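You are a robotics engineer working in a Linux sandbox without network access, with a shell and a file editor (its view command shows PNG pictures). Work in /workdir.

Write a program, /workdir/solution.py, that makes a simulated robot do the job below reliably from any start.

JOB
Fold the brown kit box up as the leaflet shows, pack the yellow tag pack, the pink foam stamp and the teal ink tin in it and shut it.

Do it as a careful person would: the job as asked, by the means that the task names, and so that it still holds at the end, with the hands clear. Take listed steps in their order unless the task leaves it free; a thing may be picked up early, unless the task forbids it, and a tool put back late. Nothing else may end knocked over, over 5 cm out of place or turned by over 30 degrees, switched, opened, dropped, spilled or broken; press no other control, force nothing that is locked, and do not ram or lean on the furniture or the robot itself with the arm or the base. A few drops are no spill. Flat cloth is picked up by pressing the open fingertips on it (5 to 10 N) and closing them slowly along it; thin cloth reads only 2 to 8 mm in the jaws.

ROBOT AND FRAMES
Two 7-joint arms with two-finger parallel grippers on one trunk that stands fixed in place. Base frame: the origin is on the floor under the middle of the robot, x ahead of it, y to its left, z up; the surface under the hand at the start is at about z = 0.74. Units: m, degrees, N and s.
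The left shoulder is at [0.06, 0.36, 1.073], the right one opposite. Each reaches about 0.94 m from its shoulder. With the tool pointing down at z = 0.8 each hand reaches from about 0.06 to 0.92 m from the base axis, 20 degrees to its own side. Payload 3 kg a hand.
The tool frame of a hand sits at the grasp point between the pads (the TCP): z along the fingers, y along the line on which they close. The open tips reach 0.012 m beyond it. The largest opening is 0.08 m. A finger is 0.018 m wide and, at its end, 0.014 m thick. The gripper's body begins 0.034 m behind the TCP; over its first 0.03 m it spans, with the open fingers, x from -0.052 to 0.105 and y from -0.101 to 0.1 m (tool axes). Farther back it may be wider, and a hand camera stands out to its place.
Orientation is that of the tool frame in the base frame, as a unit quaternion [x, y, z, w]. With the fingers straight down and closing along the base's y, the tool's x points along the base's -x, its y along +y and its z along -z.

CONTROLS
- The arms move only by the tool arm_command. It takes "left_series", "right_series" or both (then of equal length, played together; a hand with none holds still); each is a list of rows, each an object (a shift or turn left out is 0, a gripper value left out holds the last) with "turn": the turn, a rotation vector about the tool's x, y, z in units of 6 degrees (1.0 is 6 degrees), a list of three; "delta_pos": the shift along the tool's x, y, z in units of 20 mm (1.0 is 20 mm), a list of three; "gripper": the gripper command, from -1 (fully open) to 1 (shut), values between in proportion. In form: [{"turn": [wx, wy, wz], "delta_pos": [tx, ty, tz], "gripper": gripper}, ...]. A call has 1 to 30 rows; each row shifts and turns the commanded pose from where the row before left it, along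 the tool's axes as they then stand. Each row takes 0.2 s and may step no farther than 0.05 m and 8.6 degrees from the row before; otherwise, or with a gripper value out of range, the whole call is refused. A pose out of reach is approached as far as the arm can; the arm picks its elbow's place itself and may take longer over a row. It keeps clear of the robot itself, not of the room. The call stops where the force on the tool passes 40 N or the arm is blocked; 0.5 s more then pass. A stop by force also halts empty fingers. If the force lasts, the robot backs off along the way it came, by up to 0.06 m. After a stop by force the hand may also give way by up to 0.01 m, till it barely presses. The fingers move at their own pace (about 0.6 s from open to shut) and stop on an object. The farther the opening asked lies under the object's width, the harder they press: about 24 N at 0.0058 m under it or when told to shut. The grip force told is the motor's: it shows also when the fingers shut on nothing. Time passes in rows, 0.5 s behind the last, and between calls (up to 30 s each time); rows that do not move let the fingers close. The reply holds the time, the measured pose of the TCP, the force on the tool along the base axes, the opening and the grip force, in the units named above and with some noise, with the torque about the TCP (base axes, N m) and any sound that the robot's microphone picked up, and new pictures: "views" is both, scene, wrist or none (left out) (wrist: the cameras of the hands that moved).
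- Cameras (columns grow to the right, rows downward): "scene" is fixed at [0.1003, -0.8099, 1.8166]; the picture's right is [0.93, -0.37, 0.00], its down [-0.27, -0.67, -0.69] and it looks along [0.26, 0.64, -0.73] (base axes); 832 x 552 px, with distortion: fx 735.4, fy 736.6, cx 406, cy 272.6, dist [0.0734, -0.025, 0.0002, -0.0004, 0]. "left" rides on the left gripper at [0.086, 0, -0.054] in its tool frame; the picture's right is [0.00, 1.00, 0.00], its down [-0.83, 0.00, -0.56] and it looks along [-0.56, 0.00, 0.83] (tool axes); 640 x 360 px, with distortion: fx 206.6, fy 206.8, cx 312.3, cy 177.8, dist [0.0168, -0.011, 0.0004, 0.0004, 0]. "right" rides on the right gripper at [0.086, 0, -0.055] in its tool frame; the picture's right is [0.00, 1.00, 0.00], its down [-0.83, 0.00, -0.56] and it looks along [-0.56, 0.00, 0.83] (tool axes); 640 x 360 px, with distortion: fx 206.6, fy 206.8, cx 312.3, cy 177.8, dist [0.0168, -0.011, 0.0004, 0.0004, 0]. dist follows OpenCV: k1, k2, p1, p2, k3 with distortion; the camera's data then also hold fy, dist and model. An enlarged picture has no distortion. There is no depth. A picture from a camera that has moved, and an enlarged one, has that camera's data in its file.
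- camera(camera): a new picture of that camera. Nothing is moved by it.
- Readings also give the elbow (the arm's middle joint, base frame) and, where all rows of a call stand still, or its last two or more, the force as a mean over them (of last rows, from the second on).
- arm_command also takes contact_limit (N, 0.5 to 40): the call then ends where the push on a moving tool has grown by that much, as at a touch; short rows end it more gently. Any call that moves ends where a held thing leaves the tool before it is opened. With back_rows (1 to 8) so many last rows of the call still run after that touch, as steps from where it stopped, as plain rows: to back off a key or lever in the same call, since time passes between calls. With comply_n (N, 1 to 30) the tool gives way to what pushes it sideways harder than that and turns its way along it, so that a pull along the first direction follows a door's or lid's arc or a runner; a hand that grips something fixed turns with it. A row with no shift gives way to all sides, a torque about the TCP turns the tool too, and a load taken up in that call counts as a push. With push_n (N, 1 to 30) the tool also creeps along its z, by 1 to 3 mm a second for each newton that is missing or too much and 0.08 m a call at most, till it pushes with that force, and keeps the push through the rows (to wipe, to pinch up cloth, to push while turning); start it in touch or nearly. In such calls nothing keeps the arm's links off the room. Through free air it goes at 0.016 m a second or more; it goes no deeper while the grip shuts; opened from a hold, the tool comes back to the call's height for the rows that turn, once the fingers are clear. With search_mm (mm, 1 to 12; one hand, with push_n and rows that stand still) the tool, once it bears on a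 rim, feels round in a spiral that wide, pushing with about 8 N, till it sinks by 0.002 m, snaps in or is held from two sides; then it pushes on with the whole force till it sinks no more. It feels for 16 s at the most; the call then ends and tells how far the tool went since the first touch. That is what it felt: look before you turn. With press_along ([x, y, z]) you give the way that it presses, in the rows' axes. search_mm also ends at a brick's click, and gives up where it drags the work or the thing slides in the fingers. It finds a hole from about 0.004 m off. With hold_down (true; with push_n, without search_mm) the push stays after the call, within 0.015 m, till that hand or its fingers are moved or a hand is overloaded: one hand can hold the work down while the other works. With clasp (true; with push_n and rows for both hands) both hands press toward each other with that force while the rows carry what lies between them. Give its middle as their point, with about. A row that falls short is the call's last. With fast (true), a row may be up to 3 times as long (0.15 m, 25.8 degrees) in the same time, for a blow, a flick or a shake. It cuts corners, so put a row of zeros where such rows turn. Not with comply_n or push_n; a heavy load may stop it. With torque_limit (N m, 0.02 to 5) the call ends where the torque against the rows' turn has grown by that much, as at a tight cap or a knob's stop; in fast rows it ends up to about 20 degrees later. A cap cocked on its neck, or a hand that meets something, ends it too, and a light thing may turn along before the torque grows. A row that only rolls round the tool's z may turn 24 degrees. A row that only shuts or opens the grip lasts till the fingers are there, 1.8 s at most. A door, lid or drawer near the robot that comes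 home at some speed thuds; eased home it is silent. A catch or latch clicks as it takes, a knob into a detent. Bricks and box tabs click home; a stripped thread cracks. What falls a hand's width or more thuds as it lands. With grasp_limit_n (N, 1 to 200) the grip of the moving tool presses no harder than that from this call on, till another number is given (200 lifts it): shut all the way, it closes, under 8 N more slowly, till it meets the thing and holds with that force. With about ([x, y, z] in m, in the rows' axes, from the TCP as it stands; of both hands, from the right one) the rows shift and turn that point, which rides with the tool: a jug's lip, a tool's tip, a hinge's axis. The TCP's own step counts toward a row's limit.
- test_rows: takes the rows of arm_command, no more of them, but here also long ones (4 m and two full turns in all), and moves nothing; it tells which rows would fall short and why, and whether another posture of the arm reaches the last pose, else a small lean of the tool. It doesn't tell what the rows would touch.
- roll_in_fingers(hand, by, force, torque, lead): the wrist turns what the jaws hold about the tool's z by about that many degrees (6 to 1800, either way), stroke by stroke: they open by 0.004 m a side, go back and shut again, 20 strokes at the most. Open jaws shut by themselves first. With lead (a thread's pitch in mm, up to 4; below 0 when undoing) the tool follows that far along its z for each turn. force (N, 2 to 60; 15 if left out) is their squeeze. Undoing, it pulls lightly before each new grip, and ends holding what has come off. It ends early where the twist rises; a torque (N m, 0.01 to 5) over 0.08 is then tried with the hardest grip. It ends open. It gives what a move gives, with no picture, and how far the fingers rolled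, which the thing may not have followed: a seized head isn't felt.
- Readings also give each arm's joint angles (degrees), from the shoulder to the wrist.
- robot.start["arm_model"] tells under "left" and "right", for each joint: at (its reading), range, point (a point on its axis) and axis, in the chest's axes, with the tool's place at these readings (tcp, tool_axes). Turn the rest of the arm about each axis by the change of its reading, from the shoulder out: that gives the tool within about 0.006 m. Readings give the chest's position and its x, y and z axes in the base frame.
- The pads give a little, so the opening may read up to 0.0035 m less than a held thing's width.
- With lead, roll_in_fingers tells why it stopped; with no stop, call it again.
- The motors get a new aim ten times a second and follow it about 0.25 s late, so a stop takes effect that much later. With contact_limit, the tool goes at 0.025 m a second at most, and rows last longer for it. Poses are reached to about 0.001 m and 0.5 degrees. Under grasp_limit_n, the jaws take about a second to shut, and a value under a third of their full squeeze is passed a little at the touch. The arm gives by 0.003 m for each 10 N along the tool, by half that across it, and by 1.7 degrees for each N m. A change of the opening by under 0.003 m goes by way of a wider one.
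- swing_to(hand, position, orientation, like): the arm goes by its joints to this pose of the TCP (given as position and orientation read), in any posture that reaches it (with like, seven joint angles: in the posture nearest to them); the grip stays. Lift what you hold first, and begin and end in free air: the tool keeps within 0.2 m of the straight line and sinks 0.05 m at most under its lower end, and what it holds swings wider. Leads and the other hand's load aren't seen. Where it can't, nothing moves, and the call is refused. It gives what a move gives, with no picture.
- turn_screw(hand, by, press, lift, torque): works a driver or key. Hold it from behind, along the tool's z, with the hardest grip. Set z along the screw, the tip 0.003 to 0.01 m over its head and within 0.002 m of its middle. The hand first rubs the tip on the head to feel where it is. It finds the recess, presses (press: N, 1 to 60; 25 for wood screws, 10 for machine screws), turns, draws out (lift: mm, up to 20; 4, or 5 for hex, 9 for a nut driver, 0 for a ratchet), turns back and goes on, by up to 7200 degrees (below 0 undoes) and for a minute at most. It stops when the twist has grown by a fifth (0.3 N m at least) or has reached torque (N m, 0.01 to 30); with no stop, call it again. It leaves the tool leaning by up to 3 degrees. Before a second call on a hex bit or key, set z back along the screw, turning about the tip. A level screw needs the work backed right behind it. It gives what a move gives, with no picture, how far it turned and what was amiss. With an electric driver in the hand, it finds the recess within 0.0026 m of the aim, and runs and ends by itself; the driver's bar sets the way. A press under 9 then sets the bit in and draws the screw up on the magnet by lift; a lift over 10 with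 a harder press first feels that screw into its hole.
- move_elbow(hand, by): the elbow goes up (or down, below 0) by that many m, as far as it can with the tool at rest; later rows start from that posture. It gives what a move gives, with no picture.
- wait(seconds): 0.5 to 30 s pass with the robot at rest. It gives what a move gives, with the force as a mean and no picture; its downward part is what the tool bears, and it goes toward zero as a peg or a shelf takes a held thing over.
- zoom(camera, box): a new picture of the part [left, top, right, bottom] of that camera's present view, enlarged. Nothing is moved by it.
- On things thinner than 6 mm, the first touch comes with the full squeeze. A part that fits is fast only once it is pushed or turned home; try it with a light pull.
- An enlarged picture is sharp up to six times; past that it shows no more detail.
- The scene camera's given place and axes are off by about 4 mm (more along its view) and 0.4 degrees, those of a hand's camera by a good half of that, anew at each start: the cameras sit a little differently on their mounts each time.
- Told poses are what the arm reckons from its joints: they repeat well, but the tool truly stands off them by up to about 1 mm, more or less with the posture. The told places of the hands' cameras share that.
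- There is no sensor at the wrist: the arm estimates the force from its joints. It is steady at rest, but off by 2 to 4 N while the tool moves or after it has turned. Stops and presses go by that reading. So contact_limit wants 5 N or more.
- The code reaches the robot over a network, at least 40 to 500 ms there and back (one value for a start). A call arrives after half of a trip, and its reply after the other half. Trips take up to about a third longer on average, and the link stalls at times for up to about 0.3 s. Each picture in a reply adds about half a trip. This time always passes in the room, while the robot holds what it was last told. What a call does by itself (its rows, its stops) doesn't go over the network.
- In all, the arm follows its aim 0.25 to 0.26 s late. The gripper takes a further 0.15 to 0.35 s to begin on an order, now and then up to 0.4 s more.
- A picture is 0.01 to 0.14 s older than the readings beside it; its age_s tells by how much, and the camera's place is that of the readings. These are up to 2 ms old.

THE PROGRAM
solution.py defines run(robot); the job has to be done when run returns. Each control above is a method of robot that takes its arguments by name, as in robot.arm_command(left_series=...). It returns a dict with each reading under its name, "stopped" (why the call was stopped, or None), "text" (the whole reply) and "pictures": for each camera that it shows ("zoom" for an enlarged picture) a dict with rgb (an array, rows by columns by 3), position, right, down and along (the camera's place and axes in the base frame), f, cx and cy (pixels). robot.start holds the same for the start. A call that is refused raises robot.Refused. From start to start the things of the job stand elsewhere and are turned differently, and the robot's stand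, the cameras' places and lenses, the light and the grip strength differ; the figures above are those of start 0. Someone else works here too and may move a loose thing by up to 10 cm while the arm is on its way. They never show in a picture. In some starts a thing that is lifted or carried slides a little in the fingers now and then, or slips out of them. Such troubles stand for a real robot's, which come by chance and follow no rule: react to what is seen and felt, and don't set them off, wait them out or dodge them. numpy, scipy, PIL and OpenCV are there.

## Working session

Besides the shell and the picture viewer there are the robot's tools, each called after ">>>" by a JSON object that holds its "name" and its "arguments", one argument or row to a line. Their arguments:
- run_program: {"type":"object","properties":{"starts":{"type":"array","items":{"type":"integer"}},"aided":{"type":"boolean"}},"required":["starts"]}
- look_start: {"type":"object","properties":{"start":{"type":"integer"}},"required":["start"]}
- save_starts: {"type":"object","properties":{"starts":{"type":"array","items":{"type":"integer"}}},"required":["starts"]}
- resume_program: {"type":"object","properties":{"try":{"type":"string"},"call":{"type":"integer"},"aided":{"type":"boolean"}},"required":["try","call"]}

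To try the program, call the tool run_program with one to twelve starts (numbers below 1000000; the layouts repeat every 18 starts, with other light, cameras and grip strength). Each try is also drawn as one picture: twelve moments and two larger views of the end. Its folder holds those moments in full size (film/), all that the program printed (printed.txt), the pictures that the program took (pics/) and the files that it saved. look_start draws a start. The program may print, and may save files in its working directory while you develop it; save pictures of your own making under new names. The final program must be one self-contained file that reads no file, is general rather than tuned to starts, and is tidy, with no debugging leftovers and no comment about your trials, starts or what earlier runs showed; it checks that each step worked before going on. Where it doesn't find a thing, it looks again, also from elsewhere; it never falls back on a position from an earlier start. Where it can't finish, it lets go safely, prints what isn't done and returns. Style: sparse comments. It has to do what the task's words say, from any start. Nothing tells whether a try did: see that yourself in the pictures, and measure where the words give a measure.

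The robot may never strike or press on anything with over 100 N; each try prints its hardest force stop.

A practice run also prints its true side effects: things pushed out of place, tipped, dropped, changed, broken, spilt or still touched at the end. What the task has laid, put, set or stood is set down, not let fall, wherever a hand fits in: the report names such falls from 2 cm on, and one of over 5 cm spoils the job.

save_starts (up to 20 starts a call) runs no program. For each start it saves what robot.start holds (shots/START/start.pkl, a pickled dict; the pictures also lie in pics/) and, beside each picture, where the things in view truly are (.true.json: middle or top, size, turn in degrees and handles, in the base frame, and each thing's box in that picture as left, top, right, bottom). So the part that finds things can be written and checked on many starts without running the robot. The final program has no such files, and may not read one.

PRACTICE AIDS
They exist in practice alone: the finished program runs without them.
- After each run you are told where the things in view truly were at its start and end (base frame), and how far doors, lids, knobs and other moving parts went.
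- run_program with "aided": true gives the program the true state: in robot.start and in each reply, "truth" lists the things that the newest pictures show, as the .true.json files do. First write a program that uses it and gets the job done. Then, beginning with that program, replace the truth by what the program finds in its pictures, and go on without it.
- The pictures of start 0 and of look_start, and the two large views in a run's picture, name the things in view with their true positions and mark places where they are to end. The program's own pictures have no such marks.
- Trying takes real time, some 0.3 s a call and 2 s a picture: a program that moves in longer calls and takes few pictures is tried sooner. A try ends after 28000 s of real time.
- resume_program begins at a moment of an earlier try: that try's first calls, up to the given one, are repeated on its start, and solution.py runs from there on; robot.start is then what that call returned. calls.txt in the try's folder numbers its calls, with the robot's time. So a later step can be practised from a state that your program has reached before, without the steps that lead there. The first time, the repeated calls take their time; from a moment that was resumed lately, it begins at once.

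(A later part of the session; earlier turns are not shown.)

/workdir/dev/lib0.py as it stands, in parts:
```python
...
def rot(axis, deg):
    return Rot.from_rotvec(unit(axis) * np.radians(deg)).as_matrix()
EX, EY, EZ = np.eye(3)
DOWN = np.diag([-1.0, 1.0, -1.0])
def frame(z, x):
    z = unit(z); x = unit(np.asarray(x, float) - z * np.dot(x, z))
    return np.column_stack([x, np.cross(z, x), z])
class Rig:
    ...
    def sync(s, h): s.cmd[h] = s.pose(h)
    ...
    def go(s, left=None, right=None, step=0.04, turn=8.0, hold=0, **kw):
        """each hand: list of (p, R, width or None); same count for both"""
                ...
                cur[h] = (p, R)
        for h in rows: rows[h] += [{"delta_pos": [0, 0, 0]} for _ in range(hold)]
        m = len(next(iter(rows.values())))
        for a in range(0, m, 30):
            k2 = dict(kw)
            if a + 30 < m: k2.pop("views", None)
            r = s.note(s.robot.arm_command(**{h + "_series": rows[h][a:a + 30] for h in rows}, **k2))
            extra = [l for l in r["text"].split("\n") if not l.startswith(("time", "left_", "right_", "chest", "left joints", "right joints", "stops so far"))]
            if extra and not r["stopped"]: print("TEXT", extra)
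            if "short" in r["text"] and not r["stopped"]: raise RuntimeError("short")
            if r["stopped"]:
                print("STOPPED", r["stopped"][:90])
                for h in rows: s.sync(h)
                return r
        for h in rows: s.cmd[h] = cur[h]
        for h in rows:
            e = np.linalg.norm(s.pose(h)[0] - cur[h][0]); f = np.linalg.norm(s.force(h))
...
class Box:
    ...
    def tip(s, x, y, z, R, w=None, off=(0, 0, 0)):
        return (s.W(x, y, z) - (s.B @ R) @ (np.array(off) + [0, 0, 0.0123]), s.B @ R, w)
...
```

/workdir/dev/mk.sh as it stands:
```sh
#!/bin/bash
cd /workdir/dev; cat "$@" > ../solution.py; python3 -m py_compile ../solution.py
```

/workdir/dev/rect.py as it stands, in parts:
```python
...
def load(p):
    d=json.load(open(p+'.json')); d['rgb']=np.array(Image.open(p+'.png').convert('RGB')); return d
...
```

```bash
cd /workdir; python3 -c "
import pickle, numpy as np
s=pickle.load(open('shots/3/start.pkl','rb'))
print(s.keys())
import json
for h in ('left','right'):
    m=s['arm_model'][h]
    print(h, m if not isinstance(m,dict) else json.dumps(m))
for k in s:
    if k not in('arm_model','pictures','text','truth'): print(k,s[k])
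for n in range(18):
    s=pickle.load(open(f'shots/{n}/start.pkl','rb'))
    T={}
    import glob
    for f in glob.glob(f'shots/{n}/pics/*.true.json'):
        for t in json.load(open(f))['things']: T[t['name']]=t
    b=T.get('brown kit box')
    if not b: print(n,'none'); continue
    a=np.radians(b['yaw']-180); B=np.array([[np.cos(a),np.sin(a)],[-np.sin(a),np.cos(a)]])
    f=lambda k: None if k not in T else ((B@(np.array(T[k]['centre'][:2])-b['centre'][:2])*1000).round().astype(int).tolist(), int(T[k]['yaw']-b['yaw'])%180, T[k]['tilt'])
    print(n,b['centre'],(b['yaw']+360)%360-180,f('yellow tag pack'),f('pink foam stamp'),f('teal ink tin'),f('leaflet'),f('black work board'), s['chest position'])
"; cat runs/019_start3/calls.txt | cut -c1-300
```

```text
dict_keys(['stopped', 'text', 'time', 'left_position', 'left_orientation', 'left_force', 'left_wrist_torque', 'left_width', 'left_finger_force', 'left_joint angles', 'left_elbow', 'right_position', 'right_orientation', 'right_force', 'right_wrist_torque', 'right_width', 'right_finger_force', 'right_joint angles', 'right_elbow', 'chest position', 'chest axes', 'pictures', 'arm_model'])
left {"at": [-0.48, -1.95, -0.32, 129.94, 0.0, 52.0, -0.84], "range": [[-164.0, 164.0], [-99.0, 99.0], [-164.0, 164.0], [6.0, 174.0], [-164.0, 164.0], [-33.0, 179.0], [-209.0, 119.0]], "point": [[0.06, 0.36, 0.0], [0.06, 0.36, 0.0], [0.0492, 0.3599, 0.3158], [0.1317, 0.3611, 0.3186], [0.4851, 0.366, 0.1473], [0.4851, 0.366, 0.1473], [0.5731, 0.3672, 0.0403]], "axis": [[0.0, 0.0, -1.0], [-0.0084, 1.0, 0.0], [0.034, 0.0003, -0.9994], [-0.0139, 0.9999, -0.0002], [-0.788, -0.0109, 0.6155], [-0.0139, 0.9999, -0.0002], [-0.0001, 0.0002, 1.0]], "slides": [false, false, false, false, false, false, false], "tcp": [0.5731, 0.3671, -0.0597], "tool_axes":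 [[-1.0, 0.0007, -0.0001], [0.0007, 1.0, -0.0002], [0.0001, -0.0002, -1.0]]}
right {"at": [36.52, -12.51, 5.62, 133.56, 1.42, 58.89, 41.29], "range": [[-164.0, 164.0], [-99.0, 99.0], [-164.0, 164.0], [6.0, 174.0], [-164.0, 164.0], [-33.0, 179.0], [-209.0, 119.0]], "point": [[0.06, -0.36, 0.0], [0.06, -0.36, 0.0], [0.005, -0.4007, 0.3085], [0.0646, -0.3465, 0.3263], [0.3424, -0.1, 0.1986], [0.3424, -0.1, 0.1986], [0.4085, -0.0419, 0.0916]], "axis": [[0.0, 0.0, 1.0], [-0.5952, 0.8036, 0.0], [-0.1741, -0.1289, 0.9763], [-0.6692, 0.7428, -0.0212], [0.6435, 0.5649, -0.5165], [-0.6597, 0.7515, 0.0], [0.0001, 0.0001, -1.0]], "slides": [false, false, false, false, false, false, false], "tcp": [0.4085, -0.0419, -0.0084], "tool_axes": [[-1.0, 0.0003, -0.0001], [0.0003, 1.0, 0.0001], [0.0001, 0.0001, -1.0]]}
stopped None
time 0.0
left_position [0.573, 0.367, 1.0132]
left_orientation [0.0, 1.0, 0.0, 0.0]
left_force [0.0, 0.0, 0.0]
left_wrist_torque [0.0, 0.0, 0.0]
left_width 0.0801
left_finger_force 0.0
left_joint angles [-0.5, -2.0, -0.3, 129.9, 0.0, 52.0, -0.8]
left_elbow [0.132, 0.3609, 1.3922]
right_position [0.4086, -0.0419, 1.0645]
right_orientation [0.0, 1.0, 0.0, 0.0]
right_force [0.0, 0.0, 0.0]
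right_wrist_torque [0.0, 0.0, 0.0]
right_width 0.0801
right_finger_force 0.1
right_joint angles [36.5, -12.5, 5.6, 133.6, 1.4, 58.9, 41.3]
right_elbow [0.065, -0.347, 1.3989]
chest position [-0.0002, -0.0, 1.0731]
chest axes [[1.0, 0.0, 0.0], [0.0, 1.0, 0.0], [0.0, 0.0, 1.0]]
0 [0.525, -0.04, 0.747] -3.0 ([127, 354], 84, 0) ([-144, 225], 128, 0) ([-30, 449], 107, 12) ([262, -22], 90, 0) ([90, -21], 90, 0) [-0.0, -0.0, 1.0729]
1 [0.665, 0.022, 0.747] -3.0 ([146, 325], 43, 0) ([-48, 292], 55, 0) ([-166, 275], 173, 0) None ([90, -21], 90, 0) [-0.0, -0.0001, 1.0731]
2 [0.521, -0.045, 0.747] 0.0 ([157, 270], 147, 0) ([-130, 342], 95, 0) ([-49, 384], 151, 0) None ([90, -22], 90, 0) [-0.0, -0.0001, 1.0729]
3 [0.609, -0.034, 0.747] 3.0 ([68, 314], 96, 0) ([-43, 254], 78, 0) ([-50, 331], 94, 0) None ([90, -22], 90, 0) [-0.0002, -0.0, 1.0731]
4 [0.574, 0.065, 0.747] 2.0 ([15, 256], 77, 0) ([128, 288], 74, 0) ([32, 414], 76, 0) ([261, -21], 90, 0) ([89, -21], 90, 0) [0.0001, -0.0, 1.0731]
5 [0.581, -0.086, 0.747] 6.0 ([85, 311], 74, 0) ([-52, 301], 22, 0) ([-58, 451], 91, 11) None ([90, -22], 90, 0) [0.0, -0.0, 1.0728]
6 [0.546, 0.02, 0.747] 5.0 ([85, 248], 174, 0) ([-1, 383], 7, 0) ([-102, 350], 104, 0) None ([90, -21], 90, 0) [0.0, 0.0002, 1.0731]
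7 [0.548, 0.038, 0.747] -6.0 ([96, 339], 32, 0) ([-96, 301], 114, 0) ([39, 243], 73, 0) None None [0.0003, 0.0002, 1.0731]
8 [0.654, -0.009, 0.747] 10.0 ([109, 378], 176, 0) ([-136, 305], 96, 0) ([-151, 184], 168, 0) None ([89, -23], 90, 0) [-0.0001, 0.0002, 1.073]
9 [0.653, -0.051, 0.747] -2.0 ([-109, 376], 47, 0) ([-49, 251], 106, 0) ([50, 238], 93, 0) None ([90, -21], 90, 0) [0.0001, -0.0001, 1.073]
10 [0.601, -0.076, 0.747] 7.0 ([85, 363], 148, 0) ([-159, 305], 66, 0) ([-101, 412], 85, 0) ([263, -20], 90, 0) ([90, -21], 90, 0) [0.0, 0.0, 1.073]
11 [0.598, -0.098, 0.747] 5.0 ([-89, 285], 147, 0) ([151, 278], 85, 0) ([33, 243], 92, 0) ([262, -22], 90, 0) ([90, -22], 90, 0) [0.0001, -0.0, 1.0731]
12 [0.642, -0.054, 0.747] 2.0 ([24, 250], 17, 0) ([71, 409], 113, 0) ([-107, 307], 50, 0) None ([90, -21], 90, 0) [-0.0, 0.0001, 1.073]
13 [0.537, 0.011, 0.747] 3.0 ([134, 303], 85, 0) ([-47, 242], 83, 0) ([30, 349], 168, 0) None ([90, -22], 90, 0) [0.0001, 0.0001, 1.0731]
14 [0.689, 0.049, 0.747] 3.0 ([13, 335], 64, 0) ([-45, 423], 33, 0) ([126, 210], 171, 0) None ([90, -22], 90, 0) [-0.0001, 0.0001, 1.0731]
15 [0.628, -0.027, 0.747] 9.0 ([130, 333], 33, 0) ([-64, 239], 171, 0) ([100, 234], 11, 0) None ([90, -22], 90, 0) [0.0001, 0.0001, 1.073]
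16 [0.727, -0.003, 0.747] -5.0 ([3, 250], 134, 0) ([36, 455], 96, 9) ([-63, 449], 131, 11) None ([90, -22], 90, 0) [-0.0001, 0.0001, 1.0731]
17 [0.57, -0.037, 0.747] -1.0 ([81, 377], 59, 0) ([-15, 248], 85, 0) ([106, 265], 120, 0) ([261, -20], 90, 0) ([89, -21], 90, 0) [-0.0, -0.0001, 1.0729]
1 4.8 s arm_command
2 6.4 s arm_command
3 8.7 s arm_command
4 9.5 s arm_command
```

```bash
cd /workdir; cat > dev/e12.py <<'EOF'
import json
def run(robot):
    g = Rig(robot); b = Box(g); tip = b.tip
    rng = np.random.default_rng(1)
    out = []
    def pose(az, lean, laz):
        R = frame(-EZ, [np.cos(np.radians(az)), np.sin(np.radians(az)), 0])
        return rot([-np.sin(np.radians(laz)), np.cos(np.radians(laz)), 0], lean) @ R
    def rec(tag, r):
        out.append(dict(tag=tag, text=[l for l in r["text"].split("\n") if "reach" in l], **{k: r[k] for k in r if k.startswith(("left_", "right_"))}))
    def move(**kw):
        try: return g.go(**kw)
        except RuntimeError:
            g.sync("left"); g.sync("right"); return g.r
    NL, NR = pose(90, 0, 0), pose(-90, 0, 0)
    for i in range(40):
        move(left=tip(-0.05, 0.25, 0.2, NL, 0.0), right=tip(-0.05, -0.25, 0.2, NR, 0.0), step=0.049, turn=8.5); rec("home", g.r)
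        azl, azr = rng.uniform(20, 180), -rng.uniform(20, 180)
        RL = pose(azl, rng.uniform(0, 30), rng.uniform(0, 180)); RR = pose(azr, rng.uniform(0, 30), -rng.uniform(0, 180))
        d = rng.choice([-1, 1]) * rng.uniform(0, 75) if i % 2 == 0 else rng.choice([-1, 1]) * rng.uniform(60, 90)
        u = np.array([np.sin(np.radians(d)), np.cos(np.radians(d))])
        c = np.array([-0.09, 0.0])
        move(left=tip(c[0] + 0.1 * u[0], 0.25, 0.2, RL), right=tip(c[0] - 0.1 * u[0], -0.25, 0.2, RR), step=0.049, turn=8.5); rec("turned", g.r)
        hit = False
        for y in np.arange(0.22, -0.03, -0.03):
            r = move(left=tip(c[0] + 0.1 * u[0], y, 0.2, RL), right=tip(c[0] - 0.1 * u[0], -y, 0.2, RR), step=0.015, contact_limit=8) if False else move(left=tip(c[0] + 0.1 * u[0], y, 0.2, RL), right=tip(c[0] - 0.1 * u[0], -y, 0.2, RR), step=0.015)
            e = max(np.linalg.norm(g.pose(h)[0] - tip(c[0] + s * 0.1 * u[0], s * y, 0.2, R)[0]) for h, s, R in (("left", 1, RL), ("right", -1, RR)))
            if e > 0.004 or r["stopped"]:
                hit = True; break
        rec("limit" if hit else "free", g.r)
        move(left=tip(c[0] + 0.1 * u[0], 0.25, 0.2, RL), right=tip(c[0] - 0.1 * u[0], -0.25, 0.2, RR), step=0.049)
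    json.dump(out, open("cal.json", "w"))
    print("\n" * 4100)
EOF
sed -i 's/    print("\\n" \* 4100)//' dev/e12.py; sed -i 's/if extra and not r\["stopped"\]: print("TEXT", extra)/if extra and not r["stopped"]: print("TEXT", str(extra)[-70:])/' dev/lib0.py; dev/mk.sh lib0.py e12.py
```

```text
(no output)
```

>>> {"name": "run_program", "arguments": {
  "starts": [3],
  "aided": true
}}

```text
start 3: the program ran to its end; ended at 562 s after 423 calls; force stops 6, the hardest at 45 N; side effects: none; picture: runs/020_start3/film.png
truly, at the start (base frame, m): brown kit box middle [0.609, -0.034, 0.747], turned -177.0 degrees; yellow tag pack middle [0.66, 0.283, 0.755], turned 99.0 degrees; brown kit box inside top [0.609, -0.035, 0.749], turned -177.0 degrees; pink foam stamp middle [0.553, 0.217, 0.756], turned -99.0 degrees; teal ink tin middle [0.542, 0.294, 0.756], turned -83.0 degrees; brown kit box right side middle [0.491, -0.039, 0.747], turned to 0.0 degrees (shut 90.0, open 0.0); brown kit box right front ear middle [0.486, 0.068, 0.747], turned to -0.0 degrees (shut 90.0, open 0.0); brown kit box right back ear middle [0.496, -0.147, 0.747], turned to 0.0 degrees (shut 90.0, open 0.0); brown kit box inner wall middle [0.601, 0.134, 0.747], turned to -0.0 degrees (shut 90.0, open 0.0); brown kit box wall top middle [0.602, 0.104, 0.747], turned to -0.0 degrees (shut 90.0, open 0.0); brown kit box front wall middle [0.604, 0.074, 0.747], turned to -0.0 degrees (shut 90.0, open 0.0); brown kit box back wall middle [0.614, -0.142, 0.747], turned to -0.0 degrees (shut 90.0, open 0.0); brown kit box right lid wing middle [0.512, -0.253, 0.747], turned to 0.0 degrees (shut 90.0, open 0.0); brown kit box left front ear middle [0.722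, 0.079, 0.747], turned to -0.0 degrees (shut 90.0, open 0.0); brown kit box lid middle [0.619, -0.245, 0.747], turned to 0.0 degrees (shut 90.0, open 0.0); black work board middle [0.7, -0.051, 0.743], turned -87.0 degrees
truly, at the end (base frame, m): brown kit box middle [0.609, -0.034, 0.747], turned -177.0 degrees; yellow tag pack middle [0.66, 0.283, 0.755], turned 99.0 degrees; brown kit box inside top [0.609, -0.035, 0.749], turned -177.0 degrees; pink foam stamp middle [0.553, 0.217, 0.756], turned -99.0 degrees; teal ink tin middle [0.542, 0.294, 0.756], turned -83.0 degrees; brown kit box lid middle [0.619, -0.245, 0.747], turned to 0.0 degrees (shut 90.0, open 0.0); brown kit box lid flap middle [0.624, -0.343, 0.747], turned to 0.0 degrees (shut 90.0, open 0.0); brown kit box left lid wing middle [0.727, -0.243, 0.747], turned to 0.0 degrees (shut 90.0, open 0.0); brown kit box right lid wing middle [0.512, -0.253, 0.747], turned to 0.0 degrees (shut 90.0, open 0.0); brown kit box back wall middle [0.614, -0.142, 0.747], turned to -0.0 degrees (shut 90.0, open 0.0); brown kit box right front ear middle [0.486, 0.068, 0.747], turned to -0.0 degrees (shut 90.0, open 0.0); brown kit box left back ear middle [0.732, -0.135, 0.747], turned to 0.0 degrees (shut 90.0, open 0.0); brown kit box right back ear middle [0.496, -0.147, 0.747], turned to 0.0 degrees (shut 90.0, open 0.0); brown kit box inner wall middle [0.601, 0.134, 0.747], turned to -0.0 degrees (shut 90.0, open 0.0); brown kit box wall top middle [0.602, 0.104, 0.747], turned to -0.0 degrees (shut 90.0, open 0.0); brown kit box front wall middle [0.604, 0.074, 0.747], turned to -0.0 degrees (shut 90.0, open 0.0)
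truly, parts that move: brown kit box right side turns from 90 (shut) to 0 (open) degrees: 0 at the start, 0 to 0 on the way, 0 at the end; brown kit box right front ear turns from 90 (shut) to 0 (open) degrees: -0 at the start, -0 to -0 on the way, -0 at the end; brown kit box right back ear turns from 90 (shut) to 0 (open) degrees: 0 at the start, 0 to 0 on the way, 0 at the end; brown kit box inner wall turns from 90 (shut) to 0 (open) degrees: -0 at the start, -0 to -0 on the way, -0 at the end; brown kit box wall top turns from 90 (shut) to 0 (open) degrees: -0 at the start, -0 to -0 on the way, -0 at the end; brown kit box front wall turns from 90 (shut) to 0 (open) degrees: -0 at the start, -0 to -0 on the way, -0 at the end; brown kit box back wall turns from 90 (shut) to 0 (open) degrees: -0 at the start, -0 to -0 on the way, -0 at the end; brown kit box right lid wing turns from 90 (shut) to 0 (open) degrees: 0 at the start, 0 to 0 on the way, 0 at the end
 so far: 56 N']
TEXT ['hardest press of base, trunk or arm so far: 56 N']
TEXT ['hardest press of base, trunk or arm so far: 56 N']
TEXT ['hardest press of base, trunk or arm so far: 56 N']
TEXT ['hardest press of base, trunk or arm so far: 56 N']
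STOPPED stopped in row 2 (left hand): the arm was blocked (arm near the other arm); the commanded 
TEXT ['hardest press of base, trunk or arm so far: 56 N']
TEXT ['hardest press of base, trunk or arm so far: 56 N']
TEXT ['hardest press of base, trunk or arm so far: 56 N']
TEXT ['hardest press of base, trunk or arm so far: 56 N']
TEXT ['hardest press of base, trunk or arm so far: 56 N']
TEXT ['hardest press of base, trunk or arm so far: 56 N']
TEXT ['hardest press of base, trunk or arm so far: 56 N']
TEXT ['hardest press of base, trunk or arm so far: 56 N']
TEXT ['hardest press of base, trunk or arm so far: 56 N']
TEXT ['hardest press of base, trunk or arm so far: 56 N']
TEXT ['hardest press of base, trunk or arm so far: 56 N']
TEXT ['hardest press of base, trunk or arm so far: 56 N']
TEXT ['hardest press of base, trunk or arm so far: 56 N']
TEXT ['hardest press of base, trunk or arm so far: 56 N']
TEXT ['hardest press of base, trunk or arm so far: 56 N']
TEXT ['hardest press of base, trunk or arm so far: 56 N']
TEXT ['hardest press of base, trunk or arm so far: 56 N']
TEXT ['hardest press of base, trunk or arm so far: 56 N']
TEXT ['hardest press of base, trunk or arm so far: 56 N']
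TEXT ['hardest press of base, trunk or arm so far: 56 N']
TEXT ['hardest press of base, trunk or arm so far: 56 N']
STOPPED stopped in row 2 (right hand): the force on the tool passed its limit at 40 N (the reading
TEXT ['hardest press of base, trunk or arm so far: 56 N']
TEXT ['hardest press of base, trunk or arm so far: 56 N']
STOPPED stopped in row 11 (left hand): the arm was blocked (forearm on something outside); the com
TEXT ['hardest press of base, trunk or arm so far: 56 N']
TEXT ['hardest press of base, trunk or arm so far: 56 N']
TEXT ['hardest press of base, trunk or arm so far: 56 N']
TEXT ['hardest press of base, trunk or arm so far: 56 N']
TEXT ['hardest press of base, trunk or arm so far: 56 N']
TEXT ['hardest press of base, trunk or arm so far: 56 N']
TEXT ['hardest press of base, trunk or arm so far: 56 N']
TEXT ['hardest press of base, trunk or arm so far: 56 N']
TEXT ['hardest press of base, trunk or arm so far: 56 N']
STOPPED stopped in row 6 (left hand): the arm was blocked (forearm on something outside); the comm
```

```bash
cd /workdir; grep -v "hardest press" runs/020_start3/printed.txt | cut -c1-130 | head -40; python3 - <<'EOF'
import json, numpy as np
d=json.load(open('runs/020_start3/cal.json'))
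for e in d:
    if e['tag']=='home' and d.index(e)%9==0: print(e['tag'],e['left_joint angles'],e['right_joint angles'],e['left_elbow'],e['right_elbow'])
print(sum(e['tag']=='limit' for e in d))
EOF
```

```text
TEXT  the arm would meet the other arm; short by 0.008 m and 0.0 degrees)']
TEXT  the arm would meet the other arm; short by 0.006 m and 0.0 degrees)']
STOPPED stopped in row 1 (left hand): the arm was blocked (hand on the other arm); the commanded p
TEXT  the arm would meet the other arm; short by 0.012 m and 0.0 degrees)']
TEXT  the arm would meet the other arm; short by 0.008 m and 0.0 degrees)']
STOPPED stopped in row 2 (left hand): the arm was blocked (arm near the other arm); the commanded 
STOPPED stopped in row 2 (right hand): the force on the tool passed its limit at 40 N (the reading
STOPPED stopped in row 2 (right hand): the force on the tool passed its limit at 45 N (the reading
SHORT right 5 1
STOPPED stopped in row 2 (right hand): the force on the tool passed its limit at 40 N (the reading
STOPPED stopped in row 1 (left hand): the arm was blocked (arm near the other arm); the commanded 
TEXT  the arm would meet the other arm; short by 0.005 m and 0.0 degrees)']
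TEXT  the arm would meet the other arm; short by 0.014 m and 0.0 degrees)']
SHORT left 16 3
SHORT right 22 1
STOPPED stopped in row 6 (left hand): the arm was blocked (forearm on something outside); the comm
STOPPED stopped in row 3 (left hand): the arm was blocked (forearm on something outside); the comm
STOPPED stopped in row 5 (left hand): the arm was blocked (forearm on something outside); the comm
STOPPED stopped in row 2 (left hand): the arm was blocked (forearm on something outside); the comm
STOPPED stopped in row 4 (left hand): the arm was blocked (forearm on something outside); the comm
STOPPED stopped in row 2 (left hand): the arm was blocked (forearm on something outside); the comm
STOPPED stopped in row 3 (left hand): the arm was blocked (forearm on something outside); the comm
STOPPED stopped in row 8 (left hand): the arm was blocked (forearm on something outside); the comm
STOPPED stopped in row 6 (left hand): the arm was blocked (forearm on something outside); the comm
STOPPED stopped in row 2 (left hand): the arm was blocked (forearm on something outside); the comm
STOPPED stopped in row 2 (left hand): the force on the tool passed its limit at 41 N (the readings
STOPPED stopped in row 2 (right hand): the force on the tool passed its limit at 40 N (the reading
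STOPPED stopped in row 2 (left hand): the arm was blocked (arm near the other arm); the commanded 
STOPPED stopped in row 2 (right hand): the force on the tool passed its limit at 40 N (the reading
STOPPED stopped in row 11 (left hand): the arm was blocked (forearm on something outside); the com
STOPPED stopped in row 6 (left hand): the arm was blocked (forearm on something outside); the comm
home [8.7, 2.2, 8.1, 134.1, -0.6, 43.6, -69.8] [25.4, 3.9, -17.3, 132.1, 1.6, 44.2, -86.2] [0.1509, 0.3341, 1.3859] [0.1611, -0.3391, 1.383]
home [-10.3, 2.5, 27.1, 134.1, -1.3, 43.7, -69.5] [-54.5, 8.0, 63.0, 131.9, -10.3, 44.8, -77.4] [0.153, 0.3389, 1.3851] [0.167, -0.3842, 1.3811]
home [-22.3, 3.0, 39.2, 133.8, -3.0, 44.0, -68.0] [-53.4, 7.3, 61.7, 132.3, -9.0, 44.3, -78.1] [0.154, 0.342, 1.385] [0.1658, -0.3799, 1.3811]
home [-30.9, 3.9, 48.0, 133.4, -4.1, 44.3, -67.0] [-61.3, 9.7, 69.9, 132.0, -12.9, 45.3, -75.3] [0.157, 0.3471, 1.385] [0.1671, -0.3939, 1.38]
home [-48.6, 5.6, 65.5, 133.8, -7.4, 44.3, -64.8] [-72.2, 74.2, 96.7, 125.9, -73.4, 86.1, -38.9] [0.1591, 0.3589, 1.3841] [0.23, -0.622, 1.1681]
home [-57.3, 7.4, 74.6, 134.0, -10.5, 44.5, -62.3] [-73.0, 69.8, 95.3, 126.4, -70.6, 82.1, -39.7] [0.161, 0.3702, 1.3841] [0.2241, -0.617, 1.1891]
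home [-53.9, 6.5, 70.9, 133.8, -8.7, 44.3, -63.9] [-73.8, 66.1, 94.8, 127.1, -68.4, 79.5, -40.2] [0.1598, 0.365, 1.384] [0.2191, -0.612, 1.207]
home [-115.5, -3.0, 132.3, 133.9, 2.4, 44.2, -71.8] [-73.3, 65.4, 94.2, 126.5, -67.5, 78.9, -41.1] [0.146, 0.3211, 1.3861] [0.221, -0.6092, 1.2099]
home [-59.5, 9.0, 76.6, 133.8, -12.9, 44.8, -60.8] [-73.1, 64.7, 93.8, 126.3, -67.1, 78.2, -41.3] [0.164, 0.3781, 1.3821] [0.221, -0.6069, 1.2128]
home [-67.2, 28.0, 85.9, 131.9, -36.2, 52.1, -44.4] [-72.7, 72.8, 96.2, 126.2, -72.5, 84.1, -39.3] [0.195, 0.4699, 1.349] [0.227, -0.621, 1.175]
home [-62.8, 13.7, 80.0, 133.4, -18.6, 45.8, -56.9] [-71.5, 80.2, 98.5, 125.9, -77.4, 90.6, -37.8] [0.173, 0.4021, 1.377] [0.2351, -0.6278, 1.1388]
home [-61.3, 8.1, 78.6, 134.2, -12.4, 44.6, -60.4] [-62.8, 11.9, 72.0, 130.8, -16.9, 47.1, -73.1] [0.16, 0.3749, 1.3829] [0.1707, -0.404, 1.3769]
home [-65.3, 16.8, 82.8, 133.2, -23.3, 47.2, -53.3] [-58.4, 9.6, 67.1, 131.7, -13.2, 45.5, -75.2] [0.1771, 0.4172, 1.3728] [0.169, -0.3921, 1.3791]
home [-61.9, 11.5, 79.1, 133.4, -16.2, 45.9, -58.4] [-58.1, 9.1, 66.6, 131.9, -12.0, 45.1, -76.3] [0.1678, 0.3909, 1.3789] [0.168, -0.3899, 1.3801]
27
```

View /workdir/runs/020_start3/film.png

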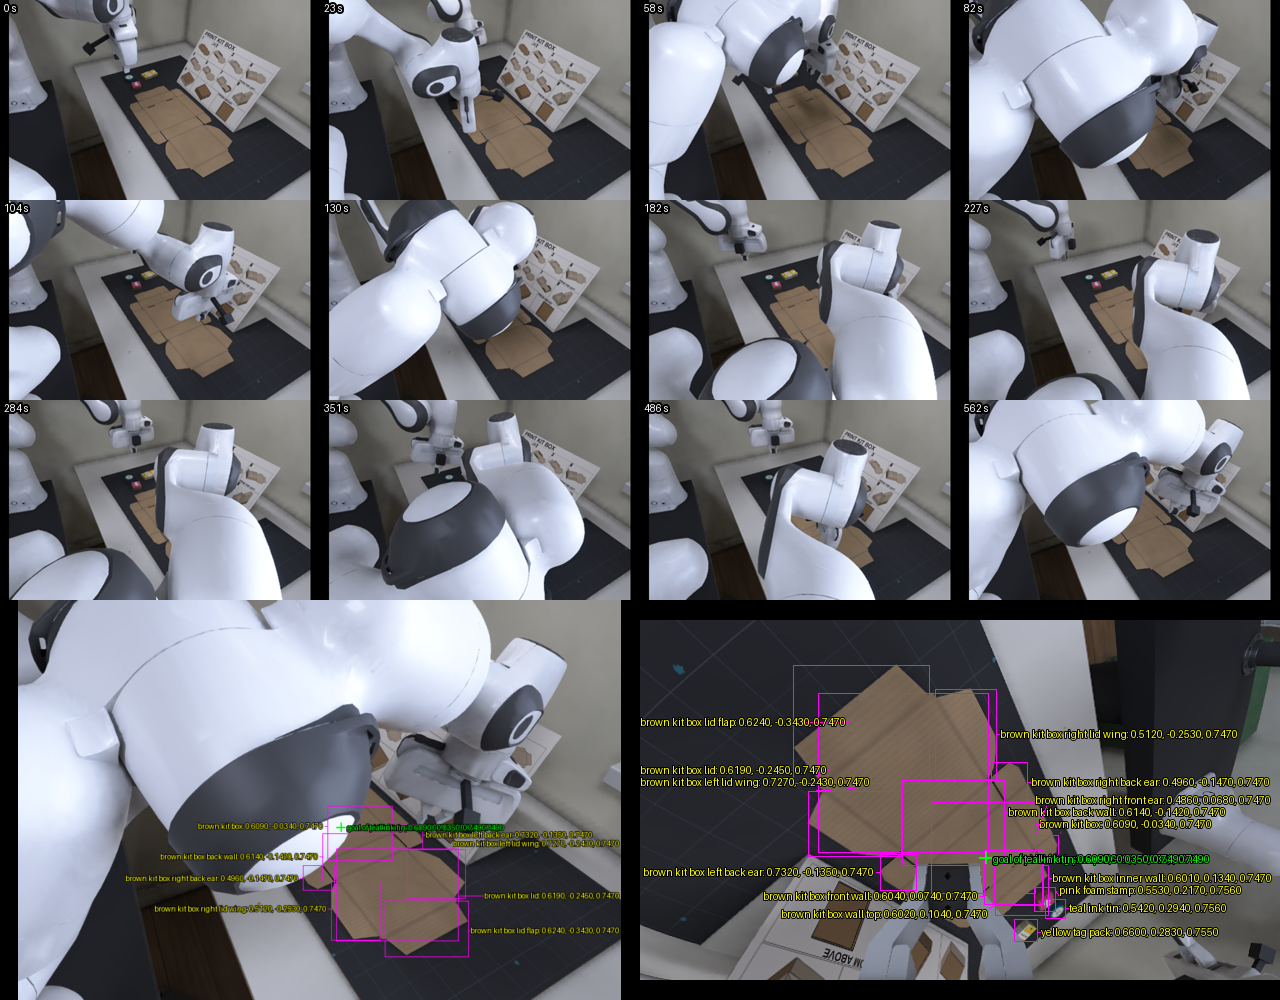

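```bash
cd /workdir; cat > dev/arm.py <<'EOF'
"""offline Franka model (left arm mirrored in y)"""
import numpy as np
from scipy.spatial.transform import Rotation as Rot
from scipy.spatial import ConvexHull
from scipy.optimize import least_squares
SH = np.array([0.06, -0.36, 1.073]); M = np.diag([1., -1, 1])
def rz(a): c, s = np.cos(a), np.sin(a); return np.array([[c, -s, 0], [s, c, 0], [0, 0, 1]])
def rx(a): c, s = np.cos(a), np.sin(a); return np.array([[1, 0, 0], [0, c, -s], [0, s, c]])
DH = [(0, 0, 0), (0, 0, -90), (0, .316, 90), (.0825, 0, 90), (-.0825, .384, -90), (0, 0, 90), (.088, 0, 90)]
LO = np.array([-164, -99, -164, 6, -164, -33, -209.]); HI = np.array([164, 99, 164, 174, 164, 179, 119.])
def fk(q):
    """right arm; q readings in degrees -> list of (p,R) for links 1..7 and the tool"""
    t = np.radians([q[0], q[1], q[2], -q[3], q[4], 180 - q[5] + 0, q[6]])
    t[5] = np.radians(180 - q[5])
    p, R, out = SH.copy(), np.eye(3), []
    for (a, d, al), th in zip(DH, t):
        p = p + R[:, 0] * a; R = R @ rx(np.radians(al)); p = p + R[:, 2] * d; R = R @ rz(th); out.append((p, R))
    out.append((p + R[:, 2] * 0.207, R @ rz(np.pi)))
    return out
def mir(p, R): return M @ p, M @ R @ M
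def ik(h, p, R, q0=None, swivel=0.0):
    if h == "left": p, R = mir(p, R)
    az = np.degrees(np.arctan2(p[1] - SH[1], p[0] - SH[0]))
    hd = (np.degrees(np.arctan2(R[1, 0], R[0, 0])) - 180 + 60) % 360 - 60
    q0 = np.array([az, 20, 0, 115, 0, 45, np.clip(az - hd, -205, 115)]) if q0 is None else q0
    def f(q):
        F = fk(q); w = F[4][0] - SH; n = np.cross([0, 0, 1], w); n /= np.linalg.norm(n)
        return np.r_[(F[7][0] - p) * 5, Rot.from_matrix(F[7][1].T @ R).as_rotvec(), ((F[3][0] - SH) @ n + swivel) * 2, 1e-4 * np.radians(q[2])]
    s = least_squares(f, np.clip(q0, LO + .1, HI - .1), bounds=(LO, HI))
    return s.x, np.abs(s.fun[:6]).max()
def cyl(a, b, r, n=12):
    a, b = np.array(a, float), np.array(b, float); z = (b - a) / np.linalg.norm(b - a)
    x = np.cross(z, [0.3, 0.5, 0.81]); x /= np.linalg.norm(x); y = np.cross(z, x)
    c = np.array([r * (np.cos(t) * x + np.sin(t) * y) for t in np.arange(n) * 2 * np.pi / n])
    return np.r_[a + c, b + c]
def box(x, y, z): return np.array([[i, j, k] for i in x for j in y for k in z], float)
T0 = 0.0123
def hand_parts(w):
    P = {"body": np.r_[box((-.02, .02), (-.101, .101), (-.034, -.034)), box((-.026, .026), (-.101, .101), (-.085, -.045)), box((-.032, .032), (-.04, .04), (-.10, -.04))],
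         "block": box((-.052, -.02), (-.016, .016), (-.078, -.038)),
         "cam": np.r_[box((.085, .113), (-.022, .022), (-.075, -.046)), box((.07, .07), (-.022, .022), (-.075, -.055))],
         "stalk": box((.02, .09), (-.008, .008), (-.10, -.075))}
    for s in (1, -1):
        P[f"f{s}"] = box((-.0087, .0087), (s * w / 2, s * (w / 2 + .0137)), (T0, T0 - .018))
        P[f"g{s}"] = np.r_[box((-.009, .009), (s * w / 2, s * (w / 2 + .0137)), (T0 - .018,)), box((-.0105, .0105), (s * w / 2, s * (w / 2 + .025)), (-.034,))]
    return P
LINKS = {2: {"l3": np.r_[cyl((0, 0, -.2), (0, 0, -.05), .056), cyl((.0825, .0, 0), (.0825, .11, 0), .056)]},
         3: {"l4": np.r_[cyl((0, 0, 0), (0, 0, .11), .056), cyl((-.0825, .08, 0), (-.0825, .125, 0), .056)]},
         4: {"l5a": np.r_[cyl((0, 0, -.26), (0, 0, -.21), .056), box((-.04, .04), (.03, .085), (-.13,))],
             "l5b": np.r_[box((-.035, .035), (.05, .085), (-.14,)), cyl((0, .05, 0), (0, .11, 0), .047), cyl((0, .11, 0), (0, .125, 0), .03)]},
         5: {"l6": np.r_[cyl((0, 0, -.04), (0, 0, .052), .047), cyl((.088, -.05, 0), (.088, .08, 0), .044)]},
         6: {"l7": cyl((0, 0, .05), (0, 0, .107), .044)}}
def parts(h, q, w=0.0):
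    F = fk(q); out = {}
    for i, d in LINKS.items():
        for k, V in d.items(): out[k] = V @ F[i][1].T + F[i][0]
    for k, V in hand_parts(w).items(): out[k] = V @ F[7][1].T + F[7][0]
    return {k: V @ M for k, V in out.items()} if h == "left" else out
def gap(A, B):
    """distance of two convex point sets (0 if they overlap), Gilbert's method"""
    v = A.mean(0) - B.mean(0); best = -1
    for _ in range(150):
        n = np.linalg.norm(v)
        if n < 3e-4: return 0.0
        s = A[np.argmin(A @ v)] - B[np.argmax(B @ v)]
        best = max(best, s @ v / n)
        if n - best < 4e-4: break
        d = s - v; v = v + d * np.clip(-(v @ d) / (d @ d), 0, 1)
    return max(best, 0.0)
def nearest(PA, PB, lim=0.06, k=1):
    res = []
    for a, A in PA.items():
        la, ha = A.min(0), A.max(0)
        for b, B in PB.items():
            if np.linalg.norm(np.maximum(0, np.maximum(la - B.max(0), B.min(0) - ha))) > lim: continue
            res.append((round(gap(A, B) * 1000), a, b))
    return sorted(res)[:k] or [(round(lim * 1000), "", "")]
if __name__ == "__main__":
    import json
    d = json.load(open("/workdir/runs/020_start3/cal.json"))
    e = d[0]; F = fk(e["right_joint angles"]); print(F[7][0], e["right_position"], F[3][0], e["right_elbow"], F[7][1].round(2), Rot.from_quat(e["right_orientation"]).as_matrix().round(2))
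    F = fk(e["left_joint angles"]); print(mir(*F[7]), e["left_position"], Rot.from_quat(e["left_orientation"]).as_matrix().round(2))
    for e in d:
        if e["tag"] in ("limit", "free"):
            print(e["tag"], nearest(parts("left", e["left_joint angles"]), parts("right", e["right_joint angles"]), k=2), round(np.linalg.norm(e["left_force"])), round(np.linalg.norm(e["right_force"])), len(e["text"]))
EOF
python3 dev/arm.py
```

```text
[ 0.57234804 -0.2867965   0.95802211] [0.5718, -0.2872, 0.9574] [ 0.16092741 -0.33923486  1.38291082] [0.1611, -0.3391, 1.383] [[ 0.06 -1.   -0.  ]
 [-1.   -0.06 -0.  ]
 [ 0.    0.   -1.  ]] [[ 0.06 -1.   -0.  ]
 [-1.   -0.06 -0.  ]
 [ 0.    0.   -1.  ]]
(array([0.54631821, 0.21344294, 0.95832697]), array([[-5.18519882e-02,  9.98651430e-01,  2.58717170e-03],
       [ 9.98654303e-01,  5.18492550e-02,  1.11264012e-03],
       [ 9.76996722e-04,  2.64138275e-03, -9.99996034e-01]])) [0.5457, 0.2127, 0.9582] [[-0.05  1.    0.  ]
 [ 1.    0.05  0.  ]
 [ 0.    0.   -1.  ]]
limit [(15, 'body', 'body'), (20, 'l6', 'l5b')] 1 1 1
free [(0, 'body', 'cam'), (3, 'l5b', 'l6')] 2 3 0
limit [(0, 'body', 'block'), (0, 'body', 'body')] 2 2 1
free [(37, 'l6', 'l5b'), (46, 'block', 'cam')] 1 2 0
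limit [(0, 'body', 'block'), (6, 'body', 'body')] 0 3 2
free [(71, 'body', 'body'), (78, 'body', 'l5b')] 3 2 0
limit [(0, 'body', 'block'), (11, 'block', 'body')] 27 26 0
free [(37, 'cam', 'body'), (47, 'l5b', 'body')] 0 3 0
free [(32, 'body', 'body'), (36, 'body', 'block')] 1 2 0
free [(11, 'l6', 'l5b'), (33, 'body', 'cam')] 1 2 0
limit [(14, 'body', 'l5b'), (23, 'cam', 'body')] 1 3 1
limit [(0, 'body', 'cam'), (14, 'body', 'stalk')] 2 1 1
limit [(0, 'body', 'body'), (66, 'body', 'l7')] 25 25 0
free [(1, 'body', 'body'), (16, 'body', 'cam')] 3 0 0
limit [(0, 'block', 'body'), (0, 'body', 'block')] 15 14 0
limit [(22, 'l6', 'l5b'), (24, 'l7', 'l5b')] 1 1 2
limit [(0, 'block', 'body'), (14, 'body', 'body')] 29 30 0
limit [(0, 'body', 'body'), (24, 'body', 'l7')] 2 4 1
limit [(0, 'block', 'body'), (0, 'body', 'body')] 2 1 0
limit [(0, 'body', 'body'), (62, 'body', 'g1')] 32 30 0
limit [(0, 'body', 'body'), (28, 'body', 'l7')] 1 2 0
limit [(8, 'body', 'cam'), (26, 'body', 'stalk')] 3 2 2
free [(0, 'body', 'body'), (80, 'f1', 'body')] 2 2 0
limit [(0, 'body', 'body'), (0, 'l6', 'l6')] 4 2 1
limit [(0, 'block', 'body'), (0, 'body', 'body')] 33 34 1
free [(2, 'l5b', 'l7'), (5, 'l5b', 'l6')] 1 2 0
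limit [(60, '', '')] 2 2 0
limit [(60, '', '')] 2 1 0
limit [(60, '', '')] 2 1 0
limit [(0, 'body', 'body'), (8, 'l6', 'l5b')] 3 1 1
limit [(0, 'body', 'body'), (34, 'body', 'l7')] 1 4 0
free [(1, 'l5b', 'l7'), (12, 'l5b', 'l6')] 1 3 0
limit [(60, '', '')] 3 2 0
limit [(5, 'block', 'body'), (11, 'l7', 'body')] 1 1 1
limit [(0, 'block', 'body'), (0, 'body', 'body')] 3 3 0
free [(74, 'l5b', 'l7'), (75, 'l5b', 'l6')] 3 3 0
limit [(0, 'block', 'body'), (10, 'l5b', 'l5b')] 3 2 0
free [(36, 'body', 'body'), (43, 'block', 'cam')] 3 4 0
limit [(0, 'body', 'body'), (45, 'g1', 'body')] 0 1 0
free [(31, 'l6', 'l5b'), (44, 'l7', 'body')] 1 2 0
```

```bash
cd /workdir; cat > dev/plan.py <<'EOF'
"""offline checks in the box frame (z=0 board top)"""
import sys; sys.path.insert(0, '/workdir/dev')
from arm import *
from lib0 import rot, frame, unit, EX, EY, EZ, DOWN
def pose(az, lean=0, laz=None):
    laz = az if laz is None else laz
    R = frame(-EZ, [np.cos(np.radians(az)), np.sin(np.radians(az)), 0])
    return rot([-np.sin(np.radians(laz)), np.cos(np.radians(laz)), 0], lean) @ R
def tipp(p, R, w=0.0, off=(0, 0, 0)): return (np.array(p, float) - R @ (np.array(off) + [0, 0, T0]), R, w)
def onfloor(p, R, w=0.0):
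    """middle of the tips over p, lowest corner at p[2]"""
    low = abs(R[2, 0]) * .0087 + abs(R[2, 1]) * (w / 2 + .0137)
    return tipp([p[0], p[1], p[2] + low], R, w)
ZM = 0.0015
def mirx(P): return [(-x, y) for x, y in P]
def rect(x0, x1, y0, y1): return [(x0, y0), (x1, y0), (x1, y1), (x0, y1)]
EAR = [(.095, .079), (.143, .079), (.143, .119), (.133, .139), (.095, .139)]
WING = [(.088, -.142), (.108, -.152), (.124, -.17), (.1327, -.192), (.1327, -.266), (.088, -.283)]
PANELS = {  # parent, point on hinge, axis, outline
    "base": (None, None, None, rect(-.0914, .0914, -.0815, .0818)),
    "Ls": ("base", (.0914, 0), -EY, rect(.0914, .145, -.079, .079)), "Rs": ("base", (-.0914, 0), EY, rect(-.145, -.0914, -.079, .079)),
    "Lfe": ("Ls", (0, .078), EX, EAR), "Rfe": ("Rs", (0, .078), EX, mirx(EAR)),
    "Lbe": ("Ls", (0, -.078), -EX, [(x, -y) for x, y in EAR]), "Rbe": ("Rs", (0, -.078), -EX, [(-x, -y) for x, y in EAR]),
    "Fw": ("base", (0, .0818), EX, rect(-.0935, .0935, .0818, .1348)), "Wt": ("Fw", (0, .1348), EX, rect(-.089, .089, .1348, .1414)),
    "Iw": ("Wt", (0, .1414), EX, rect(-.089, .089, .1414, .1935)),
    "Bw": ("base", (0, -.0815), -EX, rect(-.0917, .0917, -.1346, -.0815)), "Lid": ("Bw", (0, -.1346), -EX, rect(-.088, .088, -.2875, -.1346)),
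    "Lw": ("Lid", (.0874, 0), -EY, WING), "Rw": ("Lid", (-.0874, 0), EY, mirx(WING)),
    "Fl": ("Lid", (0, -.2875), -EX, [(-.088, -.2875), (.088, -.2875), (.07, -.335), (-.07, -.335)])}
def place(name, ang):
    par, h, ax, _ = PANELS[name]
    if par is None: return np.eye(3), np.zeros(3)
    R0, t0 = place(par, ang); R = rot(ax, ang.get(name, 0)); h = np.array([h[0], h[1], ZM])
    return R0 @ R, R0 @ (h - R @ h) + t0
def blank(ang):
    out = {}
    for k, (_, _, _, P) in PANELS.items():
        R, t = place(k, ang); out[k] = np.array([[x, y, z] for x, y in P for z in (0, .003)]) @ R.T + t
    return out
LAY = [(0.525, -.04, -3), (.665, .022, -3), (.574, .065, 2), (.598, -.098, 5), (.654, -.009, 10), (.548, .038, -6), (.727, 0, -5), (.689, .049, 3), (.581, -.086, 6)]
def check(L, R, ang={}, shift=(0, 0), lays=LAY, skip=(), verbose=True, tag=""):
    """L, R: (tcp, R, w) in the box frame"""
    H = {h: {k: V @ P[1].T + P[0] for k, V in hand_parts(P[2]).items()} for h, P in (("left", L), ("right", R)) if P is not None}
    o = tag
    if len(H) == 2: o += f" hh{nearest(H['left'], H['right'])[0]}"
    B = {k: v for k, v in blank(ang).items() if k not in skip and v[:, 2].max() > .004}
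    leaf = {"leaf": np.array([[.165 - shift[0] + d + .51 * z, y - shift[1], z] for z in (0, .265) for y in (-.23, .19) for d in (0, .004)])}
    worst = (99, "", ""); wl = {h: (99,) for h in H}; qs = {h: [] for h in H}; err = 0
    for x, y, yaw in lays:
        Bm = rot(EZ, yaw); c = np.array([x, y, .746]) + Bm @ [shift[0], shift[1], 0]; A = {}
        for h, P in (("left", L), ("right", R)):
            if P is None: continue
            q, e = ik(h, c + Bm @ P[0], Bm @ P[1]); err = max(err, e); qs[h].append(q)
            A[h] = {k: (V - c) @ Bm for k, V in parts(h, q, P[2]).items()}
            wl[h] = min(wl[h], nearest(A[h], leaf)[0])
        if len(A) == 2:
            arms = lambda d: {k: v for k, v in d.items() if k[0] == "l"}
            worst = min(worst, nearest(arms(A["left"]), A["right"])[0], nearest(A["left"], arms(A["right"]))[0])
    if len(H) == 2: o += f" arm{worst}"
    for h in H:
        big = {k: v for k, v in H[h].items() if k[0] != "f"}
        Q = np.array(qs[h]); m = np.minimum(Q - LO, HI - Q).min(0)
        o += f" | {h[0]} floor {min(v[:, 2].min() for v in big.values()) * 1000:.0f} box{nearest(big, B, .03)[0]} leaf{wl[h][:2]} J{m.argmin() + 1}:{m.min():.0f}"
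    if err > 1e-3: o += f" IK {err:.3f}"
    if verbose: print(o.replace("'", "").replace(", , ", ""))
    return o
EOF
cat > /tmp/t.py <<'EOF'
from plan import *
XH=-0.0914;L=.0535
def fold(th, lean, roll=0, yaw=0, d=0.0, below=0.008, YB=-0.005, W=.03):
    H=W/2+.0137
    t = np.radians(th); R = rot(EY, -lean) @ rot(EZ, yaw) @ rot(EX, roll) @ DOWN
    rr, bl = (L - d, below) if th + lean <= 90 else (L - below, 0)
    E = np.array([XH - rr * np.cos(t) - 0.0015 * np.sin(t), 0.0015 + rr * np.sin(t) - 0.0015 * np.cos(t)])
    return tipp((E[0], YB - H, E[1]), R, W, off=(-0.0085, -H, -bl))
for az,lean,laz in ((35,28,35),(55,28,55),(30,25,50),(90,28,90)):
  A=onfloor((0.0,0.01,.003),pose(az,lean,laz))
  print(az,lean,laz)
  for th,ln,ro in ((0,0,-2),(30,30,0),(120,30,0)):
    check(A,fold(th,ln,ro,below=.008 if th else 0),{"Rs":th},tag=str(th))
EOF
cd dev; time PYTHONPATH=. python3 /tmp/t.py
```

```text
Traceback (most recent call last):
  File "/tmp/t.py", line 1, in <module>
    from plan import *
  File "/workdir/dev/plan.py", line 4, in <module>
    from lib0 import rot, frame, unit, EX, EY, EZ, DOWN
  File "/workdir/dev/lib0.py", line 1, in <module>
    import numpy as np, cv2, time
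ModuleNotFoundError: No module named 'cv2'

real	0m0.789s
user	0m0.519s
sys	0m0.067s
```

```bash
cd /workdir/dev; echo $PYTHONPATH; cp /tmp/t.py t.py; time python3 t.py
```

```text
35 28 35
0 hh(79, body, block) arm(0, l5b, l6) | l floor 6 box(30) leaf(46, cam) J2:15 | r floor 16 box(30) leaf(60, ) J4:30 IK 0.037
30 hh(60) arm(79, l5a, l6) | l floor 6 box(30) leaf(46, cam) J2:15 | r floor 10 box(8, g-1, Rs) leaf(60, ) J7:0 IK 0.117
120 hh(33, body, body) arm(32, l5a, l6) | l floor 6 box(15, body, Rfe) leaf(46, cam) J2:15 | r floor 31 box(15, g-1, Rs) leaf(60, ) J7:0 IK 0.062
55 28 55
0 hh(44, body, body) arm(0, l5a, l6) | l floor 6 box(30) leaf(68, body) J2:27 | r floor 16 box(30) leaf(60, ) J4:30
30 hh(64, body, body) arm(70, l5b, l6) | l floor 6 box(47, body, Rfe) leaf(68, body) J2:27 | r floor 10 box(8, g-1, Rs) leaf(60, ) J7:0 IK 0.117
120 hh(6, body, body) arm(33, l5b, l6) | l floor 6 box(0, body, Rfe) leaf(68, body) J2:27 | r floor 31 box(15, g-1, Rs) leaf(60, ) J7:0 IK 0.062
30 25 50
0 hh(76, body, block) arm(0, l5a, l6) | l floor 13 box(30) leaf(49, cam) J2:26 | r floor 16 box(30) leaf(60, ) J4:30
30 hh(60) arm(61, l5b, l6) | l floor 13 box(30) leaf(49, cam) J2:26 | r floor 10 box(8, g-1, Rs) leaf(60, ) J7:0 IK 0.117
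120 hh(33, block, block) arm(21, l5b, l6) | l floor 13 box(8, body, Rfe) leaf(49, cam) J2:26 | r floor 31 box(15, g-1, Rs) leaf(60, ) J7:0 IK 0.062
90 28 90
0 hh(1, body, block) arm(0, l5b, l6) | l floor 6 box(30) leaf(60, ) J2:41 | r floor 16 box(30) leaf(60, ) J4:30
30 hh(23, body, block) arm(32, l5b, l6) | l floor 6 box(26, body, Rs) leaf(60, ) J2:41 | r floor 10 box(8, g-1, Rs) leaf(60, ) J7:0 IK 0.117
120 hh(0, body, body) arm(0, l5b, l6) | l floor 6 box(0, body, Rs) leaf(60, ) J2:41 | r floor 31 box(15, g-1, Rs) leaf(60, ) J7:0 IK 0.062
real	0m6.730s
user	0m5.952s
sys	0m0.168s
```

```bash
cd /workdir/dev; cat > t.py <<'EOF'
from plan import *
XH=-0.0914;L=.0535
def fold(th, back, lean=25, d=0.0, below=0.008, Y=-0.03, W=.08):
    t = np.radians(th); R = rot(EY, -back) @ pose(-90,lean)
    rr, bl = (L - d, below) if th + back <= 90 else (L - below, 0)
    E = np.array([XH - rr * np.cos(t) - 0.0015 * np.sin(t), 0.0015 + rr * np.sin(t) - 0.0015 * np.cos(t)])
    return tipp((E[0], Y, E[1]), R, W, off=(0.0085, W/2, -bl))
print(pose(-90,25))
A=onfloor((0.027,0.03,.003),pose(90,25),.08)
for th,bk,bl in ((0,8,.003),(10,15,.006),(30,20,.008),(60,20,.008),(90,15,.008),(105,10,.008)):
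    check(A,fold(th,bk,lean=20,below=bl),{"Rs":th},shift=(-.06,0),tag=str(th))
EOF
python3 t.py
```

```text
[[ 0.     -1.     -0.    ]
 [-0.9063 -0.      0.4226]
 [-0.4226 -0.     -0.9063]]
0 hh(32, block, body) arm(0, l5b, l5b) | l floor 12 box(30) leaf(60, ) J2:47 | r floor 12 box(30) leaf(60, ) J6:8
10 hh(40, body, block) arm(0, l5b, l5b) | l floor 12 box(30) leaf(60, ) J2:47 | r floor 16 box(8, g1, Rs) leaf(60, ) J6:2
30 hh(39, body, f-1) arm(0, l5b, l5b) | l floor 12 box(41, body, Rs) leaf(60, ) J2:47 | r floor 31 box(7, g1, Rs) leaf(60, ) J6:0 IK 0.003
60 hh(37, body, f-1) arm(0, l5b, l5b) | l floor 12 box(33, body, Rs) leaf(60, ) J2:47 | r floor 51 box(9, g1, Rs) leaf(60, ) J6:4
90 hh(24, block, f-1) arm(0, l5b, l5b) | l floor 12 box(16, body, Rfe) leaf(60, ) J2:47 | r floor 60 box(9, g1, Rs) leaf(60, ) J6:13 IK 0.017
105 hh(19, block, f-1) arm(0, l5a, l5b) | l floor 12 box(2, body, Rfe) leaf(60, ) J2:47 | r floor 60 box(10, g1, Rs) leaf(60, ) J4:34
```

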